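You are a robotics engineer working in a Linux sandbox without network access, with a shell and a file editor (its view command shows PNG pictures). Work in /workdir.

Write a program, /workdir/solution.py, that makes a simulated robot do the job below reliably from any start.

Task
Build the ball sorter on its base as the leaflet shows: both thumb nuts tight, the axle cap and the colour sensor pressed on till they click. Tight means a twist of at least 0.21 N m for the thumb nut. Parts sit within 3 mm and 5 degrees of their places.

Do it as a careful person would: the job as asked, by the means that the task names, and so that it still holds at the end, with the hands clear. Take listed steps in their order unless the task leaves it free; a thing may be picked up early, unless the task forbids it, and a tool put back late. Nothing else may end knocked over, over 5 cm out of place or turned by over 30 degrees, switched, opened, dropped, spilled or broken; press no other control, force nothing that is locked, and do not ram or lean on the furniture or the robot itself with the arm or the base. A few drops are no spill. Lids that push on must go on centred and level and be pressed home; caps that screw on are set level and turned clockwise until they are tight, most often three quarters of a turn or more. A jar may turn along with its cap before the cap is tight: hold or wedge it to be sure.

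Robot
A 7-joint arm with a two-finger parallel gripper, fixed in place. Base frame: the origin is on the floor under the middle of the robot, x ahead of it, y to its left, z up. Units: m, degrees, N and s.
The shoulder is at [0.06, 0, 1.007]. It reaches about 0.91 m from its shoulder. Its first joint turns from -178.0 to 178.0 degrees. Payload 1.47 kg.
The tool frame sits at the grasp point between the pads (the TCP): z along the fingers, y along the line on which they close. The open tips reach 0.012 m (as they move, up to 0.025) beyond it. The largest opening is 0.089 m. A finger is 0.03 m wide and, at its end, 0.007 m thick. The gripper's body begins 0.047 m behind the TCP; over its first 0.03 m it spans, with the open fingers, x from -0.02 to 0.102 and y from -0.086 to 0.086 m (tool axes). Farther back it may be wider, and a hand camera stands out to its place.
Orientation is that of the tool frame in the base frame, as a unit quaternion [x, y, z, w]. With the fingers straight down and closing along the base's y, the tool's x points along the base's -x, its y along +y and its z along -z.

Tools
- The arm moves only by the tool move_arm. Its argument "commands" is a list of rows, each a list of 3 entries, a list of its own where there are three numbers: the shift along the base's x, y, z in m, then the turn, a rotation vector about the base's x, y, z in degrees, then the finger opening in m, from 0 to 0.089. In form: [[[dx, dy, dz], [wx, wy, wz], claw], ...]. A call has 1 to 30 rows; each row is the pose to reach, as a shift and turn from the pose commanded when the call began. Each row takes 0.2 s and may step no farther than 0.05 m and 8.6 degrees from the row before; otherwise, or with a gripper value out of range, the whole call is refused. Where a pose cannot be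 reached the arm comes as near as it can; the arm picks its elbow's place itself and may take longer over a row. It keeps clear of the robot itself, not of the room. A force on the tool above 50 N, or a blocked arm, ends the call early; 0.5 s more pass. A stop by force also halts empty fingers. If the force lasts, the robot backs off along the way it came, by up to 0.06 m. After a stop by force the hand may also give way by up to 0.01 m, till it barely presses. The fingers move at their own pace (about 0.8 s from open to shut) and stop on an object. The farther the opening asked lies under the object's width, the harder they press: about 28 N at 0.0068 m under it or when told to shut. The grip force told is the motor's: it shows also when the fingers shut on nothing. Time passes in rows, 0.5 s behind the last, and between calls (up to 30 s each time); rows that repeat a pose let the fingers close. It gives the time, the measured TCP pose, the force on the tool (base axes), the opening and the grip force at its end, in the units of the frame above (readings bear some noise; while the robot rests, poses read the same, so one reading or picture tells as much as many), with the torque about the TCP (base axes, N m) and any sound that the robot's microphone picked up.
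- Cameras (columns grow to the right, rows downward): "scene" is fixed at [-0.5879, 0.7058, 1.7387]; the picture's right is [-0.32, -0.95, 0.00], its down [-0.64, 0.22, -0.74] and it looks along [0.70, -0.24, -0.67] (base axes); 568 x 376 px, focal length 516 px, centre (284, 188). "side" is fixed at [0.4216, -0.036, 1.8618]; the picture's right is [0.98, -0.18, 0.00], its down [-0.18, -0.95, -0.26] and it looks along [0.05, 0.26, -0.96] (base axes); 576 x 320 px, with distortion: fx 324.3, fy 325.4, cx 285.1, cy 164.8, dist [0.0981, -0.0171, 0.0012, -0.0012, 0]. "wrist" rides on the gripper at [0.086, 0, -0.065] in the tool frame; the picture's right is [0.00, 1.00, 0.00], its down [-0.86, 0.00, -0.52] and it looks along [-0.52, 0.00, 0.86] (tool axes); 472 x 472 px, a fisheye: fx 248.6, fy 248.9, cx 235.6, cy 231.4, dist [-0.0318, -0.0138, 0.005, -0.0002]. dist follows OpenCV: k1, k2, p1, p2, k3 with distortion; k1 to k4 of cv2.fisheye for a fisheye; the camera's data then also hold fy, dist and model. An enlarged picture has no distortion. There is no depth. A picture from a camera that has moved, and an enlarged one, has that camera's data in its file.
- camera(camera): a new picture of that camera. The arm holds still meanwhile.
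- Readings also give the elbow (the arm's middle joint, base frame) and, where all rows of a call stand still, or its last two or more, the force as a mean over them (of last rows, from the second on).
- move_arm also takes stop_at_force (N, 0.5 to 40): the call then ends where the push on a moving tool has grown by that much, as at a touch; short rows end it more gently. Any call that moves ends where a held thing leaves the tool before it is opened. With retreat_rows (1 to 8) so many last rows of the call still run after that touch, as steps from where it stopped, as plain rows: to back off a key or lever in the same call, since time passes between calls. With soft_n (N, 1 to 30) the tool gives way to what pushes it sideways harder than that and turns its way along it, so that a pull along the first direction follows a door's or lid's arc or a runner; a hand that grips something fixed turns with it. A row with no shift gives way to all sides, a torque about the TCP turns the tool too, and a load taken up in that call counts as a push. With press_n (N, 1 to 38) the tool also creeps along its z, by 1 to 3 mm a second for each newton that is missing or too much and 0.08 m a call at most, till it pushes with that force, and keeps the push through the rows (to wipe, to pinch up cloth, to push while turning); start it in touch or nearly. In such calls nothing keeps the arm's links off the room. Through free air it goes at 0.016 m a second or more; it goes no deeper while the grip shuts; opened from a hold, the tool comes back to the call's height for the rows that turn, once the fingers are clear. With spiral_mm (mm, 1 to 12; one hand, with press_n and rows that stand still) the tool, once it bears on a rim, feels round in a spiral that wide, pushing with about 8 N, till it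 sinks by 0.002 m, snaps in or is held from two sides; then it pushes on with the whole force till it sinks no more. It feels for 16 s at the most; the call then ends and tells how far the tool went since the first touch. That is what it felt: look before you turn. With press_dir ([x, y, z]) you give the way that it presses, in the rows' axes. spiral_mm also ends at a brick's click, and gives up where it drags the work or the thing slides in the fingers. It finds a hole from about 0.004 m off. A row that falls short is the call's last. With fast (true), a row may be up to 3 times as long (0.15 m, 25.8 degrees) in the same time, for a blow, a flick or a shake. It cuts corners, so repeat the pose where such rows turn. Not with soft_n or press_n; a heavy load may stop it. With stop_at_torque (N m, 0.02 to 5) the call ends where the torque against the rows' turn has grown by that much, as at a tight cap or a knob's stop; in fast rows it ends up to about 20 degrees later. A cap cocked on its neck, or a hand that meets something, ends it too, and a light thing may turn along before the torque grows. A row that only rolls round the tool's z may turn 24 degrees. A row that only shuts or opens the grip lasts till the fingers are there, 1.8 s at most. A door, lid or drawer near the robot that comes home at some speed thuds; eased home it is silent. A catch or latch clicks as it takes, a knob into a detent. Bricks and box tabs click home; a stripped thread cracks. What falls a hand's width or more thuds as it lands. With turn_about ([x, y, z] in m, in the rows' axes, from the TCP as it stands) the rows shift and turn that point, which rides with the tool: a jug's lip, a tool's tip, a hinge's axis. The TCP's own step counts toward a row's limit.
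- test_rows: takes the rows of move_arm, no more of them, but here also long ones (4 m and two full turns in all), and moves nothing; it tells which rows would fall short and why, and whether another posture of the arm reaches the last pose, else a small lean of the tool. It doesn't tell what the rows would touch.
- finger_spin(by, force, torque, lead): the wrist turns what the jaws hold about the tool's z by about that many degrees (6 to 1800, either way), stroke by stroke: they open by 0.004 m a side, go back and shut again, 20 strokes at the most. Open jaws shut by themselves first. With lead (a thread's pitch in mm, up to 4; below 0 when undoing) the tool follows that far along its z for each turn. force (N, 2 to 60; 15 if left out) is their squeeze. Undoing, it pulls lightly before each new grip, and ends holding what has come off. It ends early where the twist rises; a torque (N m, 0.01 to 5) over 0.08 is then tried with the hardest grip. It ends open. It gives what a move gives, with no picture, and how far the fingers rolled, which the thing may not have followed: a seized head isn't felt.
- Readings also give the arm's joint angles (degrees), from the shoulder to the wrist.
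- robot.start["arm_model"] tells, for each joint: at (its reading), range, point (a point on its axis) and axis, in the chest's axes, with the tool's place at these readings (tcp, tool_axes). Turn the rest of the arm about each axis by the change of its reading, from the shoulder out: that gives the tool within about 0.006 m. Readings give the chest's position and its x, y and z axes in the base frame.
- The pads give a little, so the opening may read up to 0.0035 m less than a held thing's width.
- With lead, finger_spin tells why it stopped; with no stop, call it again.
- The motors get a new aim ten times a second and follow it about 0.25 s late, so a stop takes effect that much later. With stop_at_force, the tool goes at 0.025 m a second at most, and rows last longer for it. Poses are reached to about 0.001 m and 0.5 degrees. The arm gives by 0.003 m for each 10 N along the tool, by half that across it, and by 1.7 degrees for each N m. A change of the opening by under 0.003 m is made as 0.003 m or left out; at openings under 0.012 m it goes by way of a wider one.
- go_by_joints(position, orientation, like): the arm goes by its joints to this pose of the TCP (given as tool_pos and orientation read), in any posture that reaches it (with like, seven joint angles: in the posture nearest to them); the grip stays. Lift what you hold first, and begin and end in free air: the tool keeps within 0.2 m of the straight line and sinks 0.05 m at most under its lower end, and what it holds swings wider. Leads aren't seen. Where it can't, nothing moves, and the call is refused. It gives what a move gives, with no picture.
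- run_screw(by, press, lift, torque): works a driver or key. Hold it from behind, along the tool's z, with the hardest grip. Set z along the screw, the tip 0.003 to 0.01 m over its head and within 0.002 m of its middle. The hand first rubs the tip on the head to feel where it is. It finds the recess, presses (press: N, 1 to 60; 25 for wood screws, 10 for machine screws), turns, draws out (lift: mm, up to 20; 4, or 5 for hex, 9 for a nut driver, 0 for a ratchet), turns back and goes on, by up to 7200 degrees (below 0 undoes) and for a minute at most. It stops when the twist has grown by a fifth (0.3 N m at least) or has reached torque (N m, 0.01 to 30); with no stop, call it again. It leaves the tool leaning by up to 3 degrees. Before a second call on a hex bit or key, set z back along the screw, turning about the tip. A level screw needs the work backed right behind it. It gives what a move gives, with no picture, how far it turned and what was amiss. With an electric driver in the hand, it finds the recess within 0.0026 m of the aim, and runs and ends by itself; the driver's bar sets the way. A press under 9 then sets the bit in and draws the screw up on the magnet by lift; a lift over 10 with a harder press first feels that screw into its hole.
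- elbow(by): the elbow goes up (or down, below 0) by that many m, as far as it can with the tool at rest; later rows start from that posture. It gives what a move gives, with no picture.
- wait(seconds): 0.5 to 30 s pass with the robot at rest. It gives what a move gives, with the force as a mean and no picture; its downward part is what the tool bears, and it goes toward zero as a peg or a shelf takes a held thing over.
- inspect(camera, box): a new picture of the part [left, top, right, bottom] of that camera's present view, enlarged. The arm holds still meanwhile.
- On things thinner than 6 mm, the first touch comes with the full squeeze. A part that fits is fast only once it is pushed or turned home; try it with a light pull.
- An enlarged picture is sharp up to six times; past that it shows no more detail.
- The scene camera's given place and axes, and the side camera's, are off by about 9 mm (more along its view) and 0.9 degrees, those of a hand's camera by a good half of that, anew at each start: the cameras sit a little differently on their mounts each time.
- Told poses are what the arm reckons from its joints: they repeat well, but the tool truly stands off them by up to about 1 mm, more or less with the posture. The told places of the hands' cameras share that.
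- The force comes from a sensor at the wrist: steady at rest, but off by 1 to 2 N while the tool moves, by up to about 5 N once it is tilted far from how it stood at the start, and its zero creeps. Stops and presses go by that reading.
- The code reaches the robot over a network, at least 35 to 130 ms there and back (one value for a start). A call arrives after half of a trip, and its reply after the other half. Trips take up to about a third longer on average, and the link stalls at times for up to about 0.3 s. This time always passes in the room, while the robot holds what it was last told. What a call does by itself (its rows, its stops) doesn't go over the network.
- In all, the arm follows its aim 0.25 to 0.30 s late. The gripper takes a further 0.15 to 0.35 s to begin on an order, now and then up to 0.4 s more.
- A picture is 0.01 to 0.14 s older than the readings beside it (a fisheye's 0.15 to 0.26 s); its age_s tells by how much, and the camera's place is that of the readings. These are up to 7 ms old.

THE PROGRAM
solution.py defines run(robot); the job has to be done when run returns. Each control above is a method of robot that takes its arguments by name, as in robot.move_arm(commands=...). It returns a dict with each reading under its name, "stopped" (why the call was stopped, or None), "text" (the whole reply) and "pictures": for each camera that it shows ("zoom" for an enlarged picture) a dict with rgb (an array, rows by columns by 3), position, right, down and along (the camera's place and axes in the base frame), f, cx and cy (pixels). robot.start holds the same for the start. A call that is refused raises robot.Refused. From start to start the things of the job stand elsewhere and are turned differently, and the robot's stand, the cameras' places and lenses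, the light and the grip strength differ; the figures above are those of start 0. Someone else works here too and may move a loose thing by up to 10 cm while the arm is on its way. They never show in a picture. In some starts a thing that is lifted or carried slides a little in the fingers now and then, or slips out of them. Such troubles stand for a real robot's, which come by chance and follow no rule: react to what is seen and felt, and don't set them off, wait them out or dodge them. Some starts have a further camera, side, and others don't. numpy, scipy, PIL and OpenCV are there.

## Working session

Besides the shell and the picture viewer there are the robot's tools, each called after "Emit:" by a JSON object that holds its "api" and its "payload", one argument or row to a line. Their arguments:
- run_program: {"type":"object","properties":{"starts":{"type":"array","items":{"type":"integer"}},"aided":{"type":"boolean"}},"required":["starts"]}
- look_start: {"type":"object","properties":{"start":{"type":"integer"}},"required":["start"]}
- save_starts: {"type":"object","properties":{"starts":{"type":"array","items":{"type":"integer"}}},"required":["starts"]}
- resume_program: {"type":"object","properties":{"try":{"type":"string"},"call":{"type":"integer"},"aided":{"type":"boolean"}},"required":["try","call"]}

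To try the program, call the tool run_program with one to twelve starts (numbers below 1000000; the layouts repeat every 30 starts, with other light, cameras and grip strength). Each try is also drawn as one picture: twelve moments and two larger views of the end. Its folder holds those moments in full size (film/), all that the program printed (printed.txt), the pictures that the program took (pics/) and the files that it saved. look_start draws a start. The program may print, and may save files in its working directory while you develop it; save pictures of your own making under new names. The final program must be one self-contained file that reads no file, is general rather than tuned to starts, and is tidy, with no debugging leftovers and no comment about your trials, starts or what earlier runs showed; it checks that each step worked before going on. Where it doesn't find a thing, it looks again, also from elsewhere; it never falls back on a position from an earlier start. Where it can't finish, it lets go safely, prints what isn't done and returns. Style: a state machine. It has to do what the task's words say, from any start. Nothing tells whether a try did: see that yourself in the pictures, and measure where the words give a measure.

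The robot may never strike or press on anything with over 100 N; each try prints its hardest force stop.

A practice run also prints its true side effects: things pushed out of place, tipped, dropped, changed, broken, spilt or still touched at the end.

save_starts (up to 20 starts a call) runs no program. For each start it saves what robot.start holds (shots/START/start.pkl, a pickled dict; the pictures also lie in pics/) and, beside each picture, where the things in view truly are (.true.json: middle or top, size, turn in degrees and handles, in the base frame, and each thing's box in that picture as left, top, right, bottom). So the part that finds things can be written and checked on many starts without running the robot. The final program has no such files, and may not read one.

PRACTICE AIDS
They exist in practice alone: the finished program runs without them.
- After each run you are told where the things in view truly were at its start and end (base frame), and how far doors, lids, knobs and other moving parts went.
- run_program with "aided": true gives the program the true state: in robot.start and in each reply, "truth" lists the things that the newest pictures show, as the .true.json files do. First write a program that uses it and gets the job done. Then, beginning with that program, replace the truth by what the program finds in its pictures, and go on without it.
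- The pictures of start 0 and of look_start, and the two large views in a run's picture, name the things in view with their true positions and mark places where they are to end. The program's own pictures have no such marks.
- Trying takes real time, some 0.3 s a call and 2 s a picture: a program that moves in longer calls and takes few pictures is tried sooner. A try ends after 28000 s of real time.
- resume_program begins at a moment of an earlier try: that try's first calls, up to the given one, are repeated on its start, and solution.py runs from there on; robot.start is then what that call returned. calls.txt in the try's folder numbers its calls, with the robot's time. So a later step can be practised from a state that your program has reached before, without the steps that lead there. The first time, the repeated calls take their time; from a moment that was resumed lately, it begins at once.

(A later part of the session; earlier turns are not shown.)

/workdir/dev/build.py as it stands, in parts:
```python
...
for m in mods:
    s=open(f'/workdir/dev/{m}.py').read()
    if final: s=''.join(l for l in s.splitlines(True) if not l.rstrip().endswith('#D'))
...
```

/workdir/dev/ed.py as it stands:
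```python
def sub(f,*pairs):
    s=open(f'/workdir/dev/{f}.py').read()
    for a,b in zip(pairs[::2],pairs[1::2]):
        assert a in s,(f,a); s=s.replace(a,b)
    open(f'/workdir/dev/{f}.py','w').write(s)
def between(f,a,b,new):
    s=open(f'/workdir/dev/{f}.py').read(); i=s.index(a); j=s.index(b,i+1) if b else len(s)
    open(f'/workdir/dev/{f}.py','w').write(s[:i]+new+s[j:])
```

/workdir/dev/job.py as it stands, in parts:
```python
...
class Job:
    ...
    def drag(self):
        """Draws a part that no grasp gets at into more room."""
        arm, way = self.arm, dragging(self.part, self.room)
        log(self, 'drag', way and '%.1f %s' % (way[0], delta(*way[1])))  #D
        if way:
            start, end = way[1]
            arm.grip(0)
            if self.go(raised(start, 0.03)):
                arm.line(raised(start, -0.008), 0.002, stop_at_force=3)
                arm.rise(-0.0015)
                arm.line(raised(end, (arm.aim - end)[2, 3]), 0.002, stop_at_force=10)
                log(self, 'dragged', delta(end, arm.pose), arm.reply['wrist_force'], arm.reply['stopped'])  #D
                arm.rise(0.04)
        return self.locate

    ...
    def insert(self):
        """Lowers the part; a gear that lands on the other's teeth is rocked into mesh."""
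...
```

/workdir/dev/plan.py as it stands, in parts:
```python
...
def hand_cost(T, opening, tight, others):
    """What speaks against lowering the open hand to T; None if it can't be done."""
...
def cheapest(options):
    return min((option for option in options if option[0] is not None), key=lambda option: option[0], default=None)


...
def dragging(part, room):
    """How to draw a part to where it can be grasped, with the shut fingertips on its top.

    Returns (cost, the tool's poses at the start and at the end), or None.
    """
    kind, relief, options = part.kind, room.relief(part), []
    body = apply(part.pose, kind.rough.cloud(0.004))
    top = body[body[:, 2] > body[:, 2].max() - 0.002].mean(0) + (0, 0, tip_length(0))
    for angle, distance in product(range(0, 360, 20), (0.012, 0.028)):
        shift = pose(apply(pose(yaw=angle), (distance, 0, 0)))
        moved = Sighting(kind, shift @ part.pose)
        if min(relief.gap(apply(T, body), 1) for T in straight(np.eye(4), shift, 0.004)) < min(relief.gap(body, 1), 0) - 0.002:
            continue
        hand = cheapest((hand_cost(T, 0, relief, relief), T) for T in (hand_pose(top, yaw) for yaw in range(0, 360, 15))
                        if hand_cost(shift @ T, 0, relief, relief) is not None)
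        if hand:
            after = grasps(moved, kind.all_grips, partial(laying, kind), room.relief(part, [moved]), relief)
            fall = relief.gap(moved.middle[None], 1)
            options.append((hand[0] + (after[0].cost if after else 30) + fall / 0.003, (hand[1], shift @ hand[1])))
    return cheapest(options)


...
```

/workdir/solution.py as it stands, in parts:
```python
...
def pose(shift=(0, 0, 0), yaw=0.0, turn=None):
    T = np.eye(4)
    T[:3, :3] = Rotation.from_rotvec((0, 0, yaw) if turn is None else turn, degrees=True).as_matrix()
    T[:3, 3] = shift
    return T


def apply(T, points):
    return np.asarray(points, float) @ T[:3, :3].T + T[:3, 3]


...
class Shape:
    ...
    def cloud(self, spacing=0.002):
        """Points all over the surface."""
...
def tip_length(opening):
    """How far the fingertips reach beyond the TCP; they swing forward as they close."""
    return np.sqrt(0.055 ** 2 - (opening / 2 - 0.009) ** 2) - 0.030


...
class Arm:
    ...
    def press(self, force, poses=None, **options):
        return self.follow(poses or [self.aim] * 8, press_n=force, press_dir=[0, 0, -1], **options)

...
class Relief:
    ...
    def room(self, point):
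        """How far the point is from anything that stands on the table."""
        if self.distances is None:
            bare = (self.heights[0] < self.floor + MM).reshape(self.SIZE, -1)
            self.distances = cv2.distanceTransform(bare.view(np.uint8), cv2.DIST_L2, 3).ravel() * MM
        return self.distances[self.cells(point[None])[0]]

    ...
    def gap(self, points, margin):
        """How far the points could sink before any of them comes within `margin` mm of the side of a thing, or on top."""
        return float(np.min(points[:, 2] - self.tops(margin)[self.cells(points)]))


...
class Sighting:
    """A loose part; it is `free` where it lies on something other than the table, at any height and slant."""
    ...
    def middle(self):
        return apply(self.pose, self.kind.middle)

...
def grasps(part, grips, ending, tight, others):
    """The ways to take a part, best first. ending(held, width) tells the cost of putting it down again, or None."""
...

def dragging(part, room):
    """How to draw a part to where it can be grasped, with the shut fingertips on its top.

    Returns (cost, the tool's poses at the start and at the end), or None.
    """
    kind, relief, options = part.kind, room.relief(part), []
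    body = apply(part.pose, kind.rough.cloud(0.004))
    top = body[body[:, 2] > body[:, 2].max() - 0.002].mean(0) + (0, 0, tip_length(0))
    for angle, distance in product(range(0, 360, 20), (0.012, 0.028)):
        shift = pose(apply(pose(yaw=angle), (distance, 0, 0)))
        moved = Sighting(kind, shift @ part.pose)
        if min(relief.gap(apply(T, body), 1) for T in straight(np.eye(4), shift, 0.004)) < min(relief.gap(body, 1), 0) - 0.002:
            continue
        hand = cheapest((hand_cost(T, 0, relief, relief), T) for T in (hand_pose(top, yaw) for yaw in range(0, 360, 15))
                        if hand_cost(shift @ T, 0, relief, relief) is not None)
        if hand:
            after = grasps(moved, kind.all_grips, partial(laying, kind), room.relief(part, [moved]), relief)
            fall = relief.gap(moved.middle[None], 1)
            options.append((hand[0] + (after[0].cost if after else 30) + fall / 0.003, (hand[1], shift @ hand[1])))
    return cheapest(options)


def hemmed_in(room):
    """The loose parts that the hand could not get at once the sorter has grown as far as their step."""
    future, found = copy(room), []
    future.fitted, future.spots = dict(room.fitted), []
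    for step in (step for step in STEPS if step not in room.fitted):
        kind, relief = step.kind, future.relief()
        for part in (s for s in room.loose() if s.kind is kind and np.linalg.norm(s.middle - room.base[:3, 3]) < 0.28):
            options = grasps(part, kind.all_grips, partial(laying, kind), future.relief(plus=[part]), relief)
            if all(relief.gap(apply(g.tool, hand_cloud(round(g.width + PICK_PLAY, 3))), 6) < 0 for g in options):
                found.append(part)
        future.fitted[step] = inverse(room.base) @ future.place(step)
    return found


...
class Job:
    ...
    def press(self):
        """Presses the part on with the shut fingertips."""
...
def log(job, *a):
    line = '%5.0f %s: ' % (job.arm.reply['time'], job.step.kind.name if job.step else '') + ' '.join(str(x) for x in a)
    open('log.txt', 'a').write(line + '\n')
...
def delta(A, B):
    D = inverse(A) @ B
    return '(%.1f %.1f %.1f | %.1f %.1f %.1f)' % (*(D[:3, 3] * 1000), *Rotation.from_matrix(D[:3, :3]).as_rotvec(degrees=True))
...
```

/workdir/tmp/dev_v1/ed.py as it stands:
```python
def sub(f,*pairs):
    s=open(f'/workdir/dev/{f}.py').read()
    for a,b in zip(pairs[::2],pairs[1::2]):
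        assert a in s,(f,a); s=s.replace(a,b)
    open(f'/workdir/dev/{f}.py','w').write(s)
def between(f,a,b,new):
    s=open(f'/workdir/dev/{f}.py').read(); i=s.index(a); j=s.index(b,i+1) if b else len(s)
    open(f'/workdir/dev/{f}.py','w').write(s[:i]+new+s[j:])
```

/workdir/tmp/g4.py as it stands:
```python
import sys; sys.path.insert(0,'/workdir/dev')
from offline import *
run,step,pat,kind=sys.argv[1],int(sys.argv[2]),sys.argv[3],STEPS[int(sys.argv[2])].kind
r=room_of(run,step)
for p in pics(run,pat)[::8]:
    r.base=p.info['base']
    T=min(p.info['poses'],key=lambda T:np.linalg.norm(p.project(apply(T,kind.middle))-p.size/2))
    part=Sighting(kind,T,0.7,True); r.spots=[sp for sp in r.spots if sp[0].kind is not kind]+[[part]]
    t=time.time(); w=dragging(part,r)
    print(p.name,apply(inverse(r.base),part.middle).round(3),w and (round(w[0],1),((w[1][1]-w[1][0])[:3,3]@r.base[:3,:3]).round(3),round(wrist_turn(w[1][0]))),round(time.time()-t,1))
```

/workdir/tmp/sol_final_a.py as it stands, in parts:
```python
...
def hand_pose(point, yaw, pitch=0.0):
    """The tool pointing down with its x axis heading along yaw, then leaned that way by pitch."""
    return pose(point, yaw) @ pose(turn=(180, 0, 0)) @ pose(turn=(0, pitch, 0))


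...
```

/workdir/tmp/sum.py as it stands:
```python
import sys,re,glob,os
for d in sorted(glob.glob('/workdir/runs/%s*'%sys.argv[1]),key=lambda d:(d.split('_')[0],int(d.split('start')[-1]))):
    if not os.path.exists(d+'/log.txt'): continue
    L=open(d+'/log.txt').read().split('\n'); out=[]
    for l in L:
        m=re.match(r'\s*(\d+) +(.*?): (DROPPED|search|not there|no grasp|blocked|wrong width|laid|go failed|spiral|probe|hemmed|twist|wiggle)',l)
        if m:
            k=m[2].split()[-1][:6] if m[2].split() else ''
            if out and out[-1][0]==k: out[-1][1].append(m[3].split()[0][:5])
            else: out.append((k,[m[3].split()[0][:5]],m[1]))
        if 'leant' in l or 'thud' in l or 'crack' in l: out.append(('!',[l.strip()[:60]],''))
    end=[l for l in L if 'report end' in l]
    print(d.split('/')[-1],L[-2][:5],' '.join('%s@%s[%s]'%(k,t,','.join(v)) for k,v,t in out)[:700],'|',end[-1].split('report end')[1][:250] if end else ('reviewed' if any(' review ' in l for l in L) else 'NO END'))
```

```bash
cd /workdir && grep -v "review\|held\|pre (" runs/037_start2/log.txt | cut -c1-170
```

```text
 1103 axle cap: not there
 1171 axle cap: search []
 1208 axle cap: search [(array([0.619, 0.347, 0.831]), 70, True, 0.67)]
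 1236 axle cap: at [0.619 0.348 0.83 ] tilt 3 free [('axle cap', 0.68)] 
 1236 axle cap: drag 5.8 (0.0 -28.0 0.0 | 0.0 0.0 -0.0)
 1278 axle cap: dragged (-0.6 0.6 0.6 | 0.0 0.0 -0.1) [1.3, 1.1, -0.6] None
 1300 axle cap: at [0.62  0.349 0.829] tilt 2 free [('axle cap', 0.7)] 
 1300 axle cap: no grasp
 1300 axle cap: drag 5.5 (0.0 -28.0 0.0 | 0.0 0.0 -0.0)
 1334 axle cap: dragged (0.0 0.2 0.2 | -0.3 -0.3 -0.0) [1.5, 1.4, -0.6] None
 1355 axle cap: at [0.621 0.348 0.831] tilt 2 free [('axle cap', 0.69)] 
 1355 axle cap: grasp axle cap fit w 20 cost 13.6 lean 41 roll -48
 1384    ! heard: snap
 1384 axle cap: insert entry 9.5 (0.2 -0.0 -0.4 | 0.3 0.0 0.4) F [1.2, 2.6, -0.9] stopped in row 18: t base (-1.1 0.1 -0.0 | 0.0 0.0 0.1) 0.80 0.80
 1386 axle cap: verify (0.2 -0.0 0.0 | 0.0 0.0 0.0) sup 0.81 
 1397 sensor bracket: at [0.349 0.557 0.76 ] tilt 0  [('sensor bracket', 0.65)] 
 1397 sensor bracket: drag 7.7 (4.9 27.6 0.0 | 0.0 -0.0 0.0)
 1430 sensor bracket: dragged (-0.1 -1.4 -1.1 | 0.0 0.2 -0.1) [0.5, 1.6, 2.1] None
 1438 sensor bracket: at [0.375 0.547 0.76 ] tilt 0  [('sensor bracket', 0.62)] 
 1438 sensor bracket: grasp sensor bracket fit w 22 cost 2.3 lean 0 roll -13
 1461 sensor bracket: insert entry 15.0 (-0.0 -0.2 -0.1 | 0.0 0.1 -0.0) F [1.2, 1.2, -0.1] stopped in row 22: t base (1.0 0.4 0.4 | 0.0 0.0 -0.0) 0.69 0.69
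 1464 sensor bracket: verify (-0.5 0.3 0.0 | 0.0 0.0 -0.0) sup 0.81 
 1473 colour sensor: at [0.585 0.072 0.751] tilt 0  [('colour sensor', 0.69)] 
 1473 colour sensor: drag 4.6 (19.8 -19.8 0.0 | 0.0 0.0 -0.0)
 1517 colour sensor: dragged (0.4 0.4 -0.2 | -0.0 0.1 0.4) [0.9, -0.5, 2.9] None
 1525 colour sensor: at [0.598 0.096 0.751] tilt 0  [('colour sensor', 0.59)] 
 1525 colour sensor: grasp colour sensor fit w 22 cost 2.3 lean 0 roll 126
 1549 colour sensor: insert entry 10.0 (-0.2 -0.5 -6.7 | -0.0 -0.0 -0.2) F [1.3, 1.1, -1.4] stopped in row 13: t base (-0.1 0.8 -0.1 | 0.0 0.0 0.0) 0.68 0.68
 1554 colour sensor: probe [-1. -0.] (-0.6 0.0 -1.1 | 0.1 0.5 0.3)
 1569 colour sensor: press 15 (0.9 0.7 -0.9 | -0.4 -0.3 0.0)
 1571    ! heard: snap
 1571 colour sensor: press 25 (1.2 0.8 -0.0 | -0.5 -0.2 0.0)
 1574 colour sensor: verify (0.4 -0.5 0.0 | 0.0 0.0 0.1) sup 0.75 
 1584 feed tube: at [ 0.729 -0.008  0.763] tilt 0  [('feed tube', 0.54)] 
 1584 feed tube: drag 8.8 (-4.9 -27.6 0.0 | 0.0 0.0 0.0)
 1628 feed tube: dragged (-0.5 0.9 1.7 | -0.1 -0.0 0.2) [1.0, 1.3, -1.2] None
 1636 feed tube: at [ 0.724 -0.008  0.763] tilt 0  [('feed tube', 0.52)] 
 1636 feed tube: grasp feed tube fit w 22 cost 3.0 lean 0 roll -120
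 1668 feed tube: insert entry 15.0 (0.6 0.3 -0.3 | -0.1 0.0 -0.2) F [0.6, 1.1, -0.6] stopped in row 23: t base (0.2 0.0 -0.3 | 0.0 0.0 -0.0) 0.67 0.67
 1671 feed tube: verify (-0.3 0.2 0.0 | 0.0 0.0 0.3) sup 0.77 
 1681 hopper: at [0.544 0.657 0.761] tilt 0  [('hopper', 0.85)] 
 1681 hopper: drag None
 1688 hopper: at [0.545 0.655 0.761] tilt 0  [('hopper', 0.87)] 
 1688 hopper: grasp hopper fit w 55 cost 6.2 lean 32 roll 9
 1709 hopper: insert entry 12.0 (1.0 -0.1 -0.3 | -0.3 -0.1 0.0) F [1.5, 1.5, -1.6]  base (-0.3 -0.5 -0.6 | 0.0 0.0 -0.0) 0.78 0.78
 1712 hopper: settle cost 6.3 lean 16 roll 36
 1726 hopper: pushed (3.6 -0.5 -0.0 | -0.1 -0.1 0.2) stopped in row 13: t
 1735 hopper: verify (0.2 -1.3 0.0 | -0.1 0.1 -0.0) sup 0.81 
```

```bash
cd /workdir && sed -i 's/                arm.rise(-0.0015)/                arm.press(6); log(self, "pressed", delta(start, arm.pose), arm.reply["wrist_force"])/' dev/job.py && python3 dev/build.py resume 033_start2 15 '{"drag":[15],"until":16}'; grep -n " 120[5-9]\.\| 123[0-9]\." runs/037_start2/calls.txt
```

```text
time 1046.5
['393 1046.5 s move_arm', '394 1046.5 s inspect']
478:478 1206.3 s move_arm
479:479 1207.7 s move_arm
480:480 1207.7 s inspect
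489:489 1234.5 s move_arm
490:490 1236.3 s move_arm
491:491 1236.3 s inspect
```

Emit:
{"api": "resume_program", "payload": {
  "try": "033_start2",
  "call": 423
}}

```text
start 2: the program ran to its end; ended at 1340 s after 108 calls; force stops 0; side effects: none; picture: runs/038_start2/film.png
truly, at the start (base frame, m): motor middle [0.2, 0.594, 0.763], turned 92.0 degrees; small gear middle [0.379, 0.428, 0.75], turned -83.0 degrees; large gear middle [0.198, 0.38, 0.761], turned 24.0 degrees; chute middle [0.24, 0.45, 0.769], turned 158.0 degrees; catch cup middle [0.704, -0.086, 0.754], turned -25.0 degrees; chute middle [0.31, 0.638, 0.769], turned -16.0 degrees; catch cup middle [0.434, 0.139, 0.754], turned 177.0 degrees; chute middle [0.316, 0.368, 0.769], turned -43.0 degrees; catch cup middle [0.651, 0.113, 0.754], turned -180.0 degrees; pillar middle [0.312, 0.466, 0.771], turned 117.0 degrees; pillar middle [0.346, 0.72, 0.771], turned -10.0 degrees; deck plate middle [0.855, 0.162, 0.765], turned -39.0 degrees; pocket disc middle [0.44, 0.517, 0.754], turned 42.0 degrees; feed tube middle [0.728, -0.006, 0.763], turned 56.0 degrees; hopper middle [0.544, 0.658, 0.761], turned -116.0 degrees; sensor bracket middle [0.349, 0.558, 0.76], turned -133.0 degrees
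truly, at the end (base frame, m): chute middle [0.488, 0.32, 0.781], turned 175.0 degrees; catch cup middle [0.431, 0.326, 0.766], turned -32.0 degrees; chute middle [0.507, 0.267, 0.781], turned -135.0 degrees; catch cup middle [0.467, 0.226, 0.766], turned -167.0 degrees; chute middle [0.561, 0.247, 0.781], turned -85.0 degrees; catch cup middle [0.566, 0.19, 0.766], turned -115.0 degrees; pillar middle [0.486, 0.384, 0.783], turned 102.0 degrees; deck plate middle [0.563, 0.321, 0.825], turned -45.0 degrees; pocket disc middle [0.555, 0.315, 0.837], turned 35.0 degrees; feed tube middle [0.728, -0.006, 0.763], turned 56.0 degrees; hopper middle [0.544, 0.658, 0.761], turned -116.0 degrees; sensor bracket middle [0.349, 0.558, 0.76], turned -133.0 degrees; thumb nut middle [0.486, 0.384, 0.831], turned -17.0 degrees; thumb nut middle [0.624, 0.245, 0.831], turned -137.0 degrees; axle cap middle [0.555, 0.315, 0.86], turned -96.0 degrees; colour sensor middle [0.584, 0.074, 0.75], turned -42.0 degrees
```

```bash
cd /workdir && grep -v "review\|held\|pre (" runs/038_start2/log.txt | cut -c1-170
```

```text
 1103 axle cap: not there
 1170 axle cap: search []
 1208 axle cap: search [(array([0.619, 0.348, 0.83 ]), 70, True, 0.7)]
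 1238 axle cap: at [0.62  0.348 0.83 ] tilt 1 free [('axle cap', 0.73)] 
 1238 axle cap: drag 5.6 (0.0 -28.0 0.0 | 0.0 0.0 -0.0)
 1277 axle cap: pressed (1.0 -0.4 -1.0 | 0.2 0.1 -0.1) [-0.1, 1.4, 6.3]
 1279 axle cap: dragged (1.2 17.6 -2.4 | -0.3 0.5 0.2) [0.9, 1.9, -0.3] stopped in row 9: the force on the tool changed by as much as was asked; the commanded pose now li
 1301 axle cap: at [0.621 0.348 0.831] tilt 1 free [('axle cap', 0.71)] 
 1301 axle cap: grasp axle cap fit w 20 cost 13.4 lean 41 roll -46
 1328 axle cap: insert entry 9.5 (7.1 -0.7 -6.4 | 0.1 0.1 0.4) F [0.5, 1.3, 0.6] stopped in row 12: t base (-1.4 -0.3 -0.4 | 0.0 0.0 0.1) 0.79 0.79
 1332 axle cap: probe [-0.5 -1.5] (7.1 -1.6 -6.3 | 0.2 0.0 -0.4)
 1338    ! heard: snap
 1338 axle cap: probe [-0.6  0. ] (0.0 -0.5 -0.8 | -0.0 0.0 0.4)
 1340 axle cap: verify (0.2 -0.0 0.0 | 0.0 0.0 0.0) sup 0.81 
```

```bash
cd /workdir && cat > tmp/e49.py <<'EOF'
import sys; sys.path.insert(0,'/workdir/dev')
from ed import *
sub('plan','''        hand = cheapest((hand_cost(T, 0, relief, relief), T) for T in (hand_pose(top, yaw) for yaw in range(0, 360, 15))
                        if hand_cost(shift @ T, 0, relief, relief) is not None)
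''','''        lengthwise = [hand_pose(top, angle + turn) for turn in (0, 180)]
        hand = cheapest((hand_cost(T, 0, relief, relief), T) for T in lengthwise
                        if hand_cost(shift @ T, 0, relief, relief) is not None)
''')
EOF
python3 tmp/e49.py; python3 dev/build.py resume 033_start2 15 '{"drag":[15],"until":16}'
```

```text
time 1046.5
['393 1046.5 s move_arm', '394 1046.5 s inspect']
```

Emit:
{"api": "resume_program", "payload": {
  "try": "033_start2",
  "call": 423
}}

```text
start 2: the program ran to its end; ended at 1343 s after 104 calls; force stops 0; side effects: none; picture: runs/039_start2/film.png
truly, at the start (base frame, m): motor middle [0.2, 0.594, 0.763], turned 92.0 degrees; small gear middle [0.379, 0.428, 0.75], turned -83.0 degrees; large gear middle [0.198, 0.38, 0.761], turned 24.0 degrees; chute middle [0.24, 0.45, 0.769], turned 158.0 degrees; catch cup middle [0.704, -0.086, 0.754], turned -25.0 degrees; chute middle [0.31, 0.638, 0.769], turned -16.0 degrees; catch cup middle [0.434, 0.139, 0.754], turned 177.0 degrees; chute middle [0.316, 0.368, 0.769], turned -43.0 degrees; catch cup middle [0.651, 0.113, 0.754], turned -180.0 degrees; pillar middle [0.312, 0.466, 0.771], turned 117.0 degrees; pillar middle [0.346, 0.72, 0.771], turned -10.0 degrees; deck plate middle [0.855, 0.162, 0.765], turned -39.0 degrees; pocket disc middle [0.44, 0.517, 0.754], turned 42.0 degrees; feed tube middle [0.728, -0.006, 0.763], turned 56.0 degrees; hopper middle [0.544, 0.658, 0.761], turned -116.0 degrees; sensor bracket middle [0.349, 0.558, 0.76], turned -133.0 degrees
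truly, at the end (base frame, m): chute middle [0.488, 0.32, 0.781], turned 175.0 degrees; catch cup middle [0.431, 0.326, 0.766], turned -32.0 degrees; chute middle [0.507, 0.267, 0.781], turned -135.0 degrees; catch cup middle [0.467, 0.226, 0.766], turned -167.0 degrees; chute middle [0.561, 0.247, 0.781], turned -85.0 degrees; catch cup middle [0.566, 0.19, 0.766], turned -115.0 degrees; pillar middle [0.486, 0.384, 0.783], turned 102.0 degrees; pillar middle [0.625, 0.246, 0.783], turned -55.0 degrees; deck plate middle [0.563, 0.321, 0.825], turned -45.0 degrees; pocket disc middle [0.555, 0.315, 0.837], turned 35.0 degrees; feed tube middle [0.728, -0.006, 0.763], turned 56.0 degrees; hopper middle [0.544, 0.658, 0.761], turned -116.0 degrees; sensor bracket middle [0.349, 0.558, 0.76], turned -133.0 degrees; thumb nut middle [0.486, 0.384, 0.831], turned -17.0 degrees; thumb nut middle [0.624, 0.245, 0.831], turned -137.0 degrees; axle cap middle [0.555, 0.315, 0.86], turned -126.0 degrees
```

```bash
cd /workdir && grep -v "review\|held\|pre (" runs/039_start2/log.txt | cut -c1-170
```

```text
 1103 axle cap: not there
 1174 axle cap: search []
 1212 axle cap: search [(array([0.619, 0.347, 0.83 ]), 71, True, 0.7)]
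 1240 axle cap: at [0.619 0.348 0.83 ] tilt 2 free [('axle cap', 0.72)] 
 1240 axle cap: drag 5.9 (12.0 0.0 0.0 | -0.0 -0.0 -0.0)
 1280 axle cap: pressed (1.0 0.6 -0.7 | 0.1 0.3 0.1) [0.5, 1.0, 7.0]
 1282 axle cap: dragged (-0.7 -0.4 -0.6 | -0.2 -0.1 0.1) [-0.6, -0.4, 7.5] None
 1303 axle cap: at [0.628 0.355 0.83 ] tilt 2 free [('axle cap', 0.55)] 
 1303 axle cap: grasp axle cap fit w 20 cost 4.2 lean 6 roll 44
 1340    ! heard: snap
 1340 axle cap: insert entry 9.5 (-0.2 -0.4 -0.1 | 0.1 0.2 -0.2) F [1.6, 1.1, -2.0] stopped in row 18: t base (0.1 -0.2 -0.3 | 0.0 0.0 -0.0) 0.78 0.78
 1343 axle cap: verify (0.1 0.1 0.0 | 0.0 0.0 0.0) sup 0.77 
```

```bash
cd /workdir && cat > tmp/e50.py <<'EOF'
import sys; sys.path.insert(0,'/workdir/dev')
from ed import *
sub('job','''                arm.press(6); log(self, "pressed", delta(start, arm.pose), arm.reply["wrist_force"])''','''                arm.press(6)''')
between('plan','def dragging(','def hemmed_in(','''def dragging(part, room):
    """How to draw a part to where it can be grasped, with the shut fingertips lengthwise on its top.

    Returns (cost, the tool's poses at the start and at the end), or None.
    """
    kind, relief, options = part.kind, room.relief(part), []
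    body = apply(part.pose, kind.rough.cloud(0.004))
    top = body[body[:, 2] > body[:, 2].max() - 0.002].mean(0) + (0, 0, tip_length(0))
    least_gap = min(relief.gap(body, 1), 0) - 0.002
    for angle, distance in product(range(0, 360, 20), (0.012, 0.028)):
        way = apply(pose(yaw=angle), (1, 0, 0))
        shift, starts = pose(way * distance), [hand_pose(top, angle + turn) for turn in (0, 180)]
        hand = cheapest((hand_cost(T, 0, relief, relief), T) for T in starts
                        if hand_cost(shift @ T, 0, relief, relief) is not None)
        if hand and all(relief.gap(body + way * part_way, 1) > least_gap for part_way in np.arange(distance, 0, -0.004)):
            moved = Sighting(kind, shift @ part.pose)
            after = grasps(moved, kind.all_grips, partial(laying, kind), room.relief(part, [moved]), relief)
            brink = relief.gap(moved.middle[None] + way * 0.005, 1)
            options.append((hand[0] + (after[0].cost if after else 30) + brink / 0.003, (hand[1], shift @ hand[1])))
    return cheapest(options)


''')
EOF
python3 tmp/e50.py; OMP_NUM_THREADS=1 python3 tmp/g4.py 033_start2 15 '10[2]*axlecap_locate*'; python3 dev/build.py; sed -i 's/(DROPPED|search|/(DROPPED|drag |search|/' tmp/sum.py; cp solution.py tmp/sol_040.py
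```

```text
102_axlecap_locate [0.021 0.069 0.078] (np.float64(5.9), array([-0.027,  0.007,  0.   ]), 88) 18.0
```

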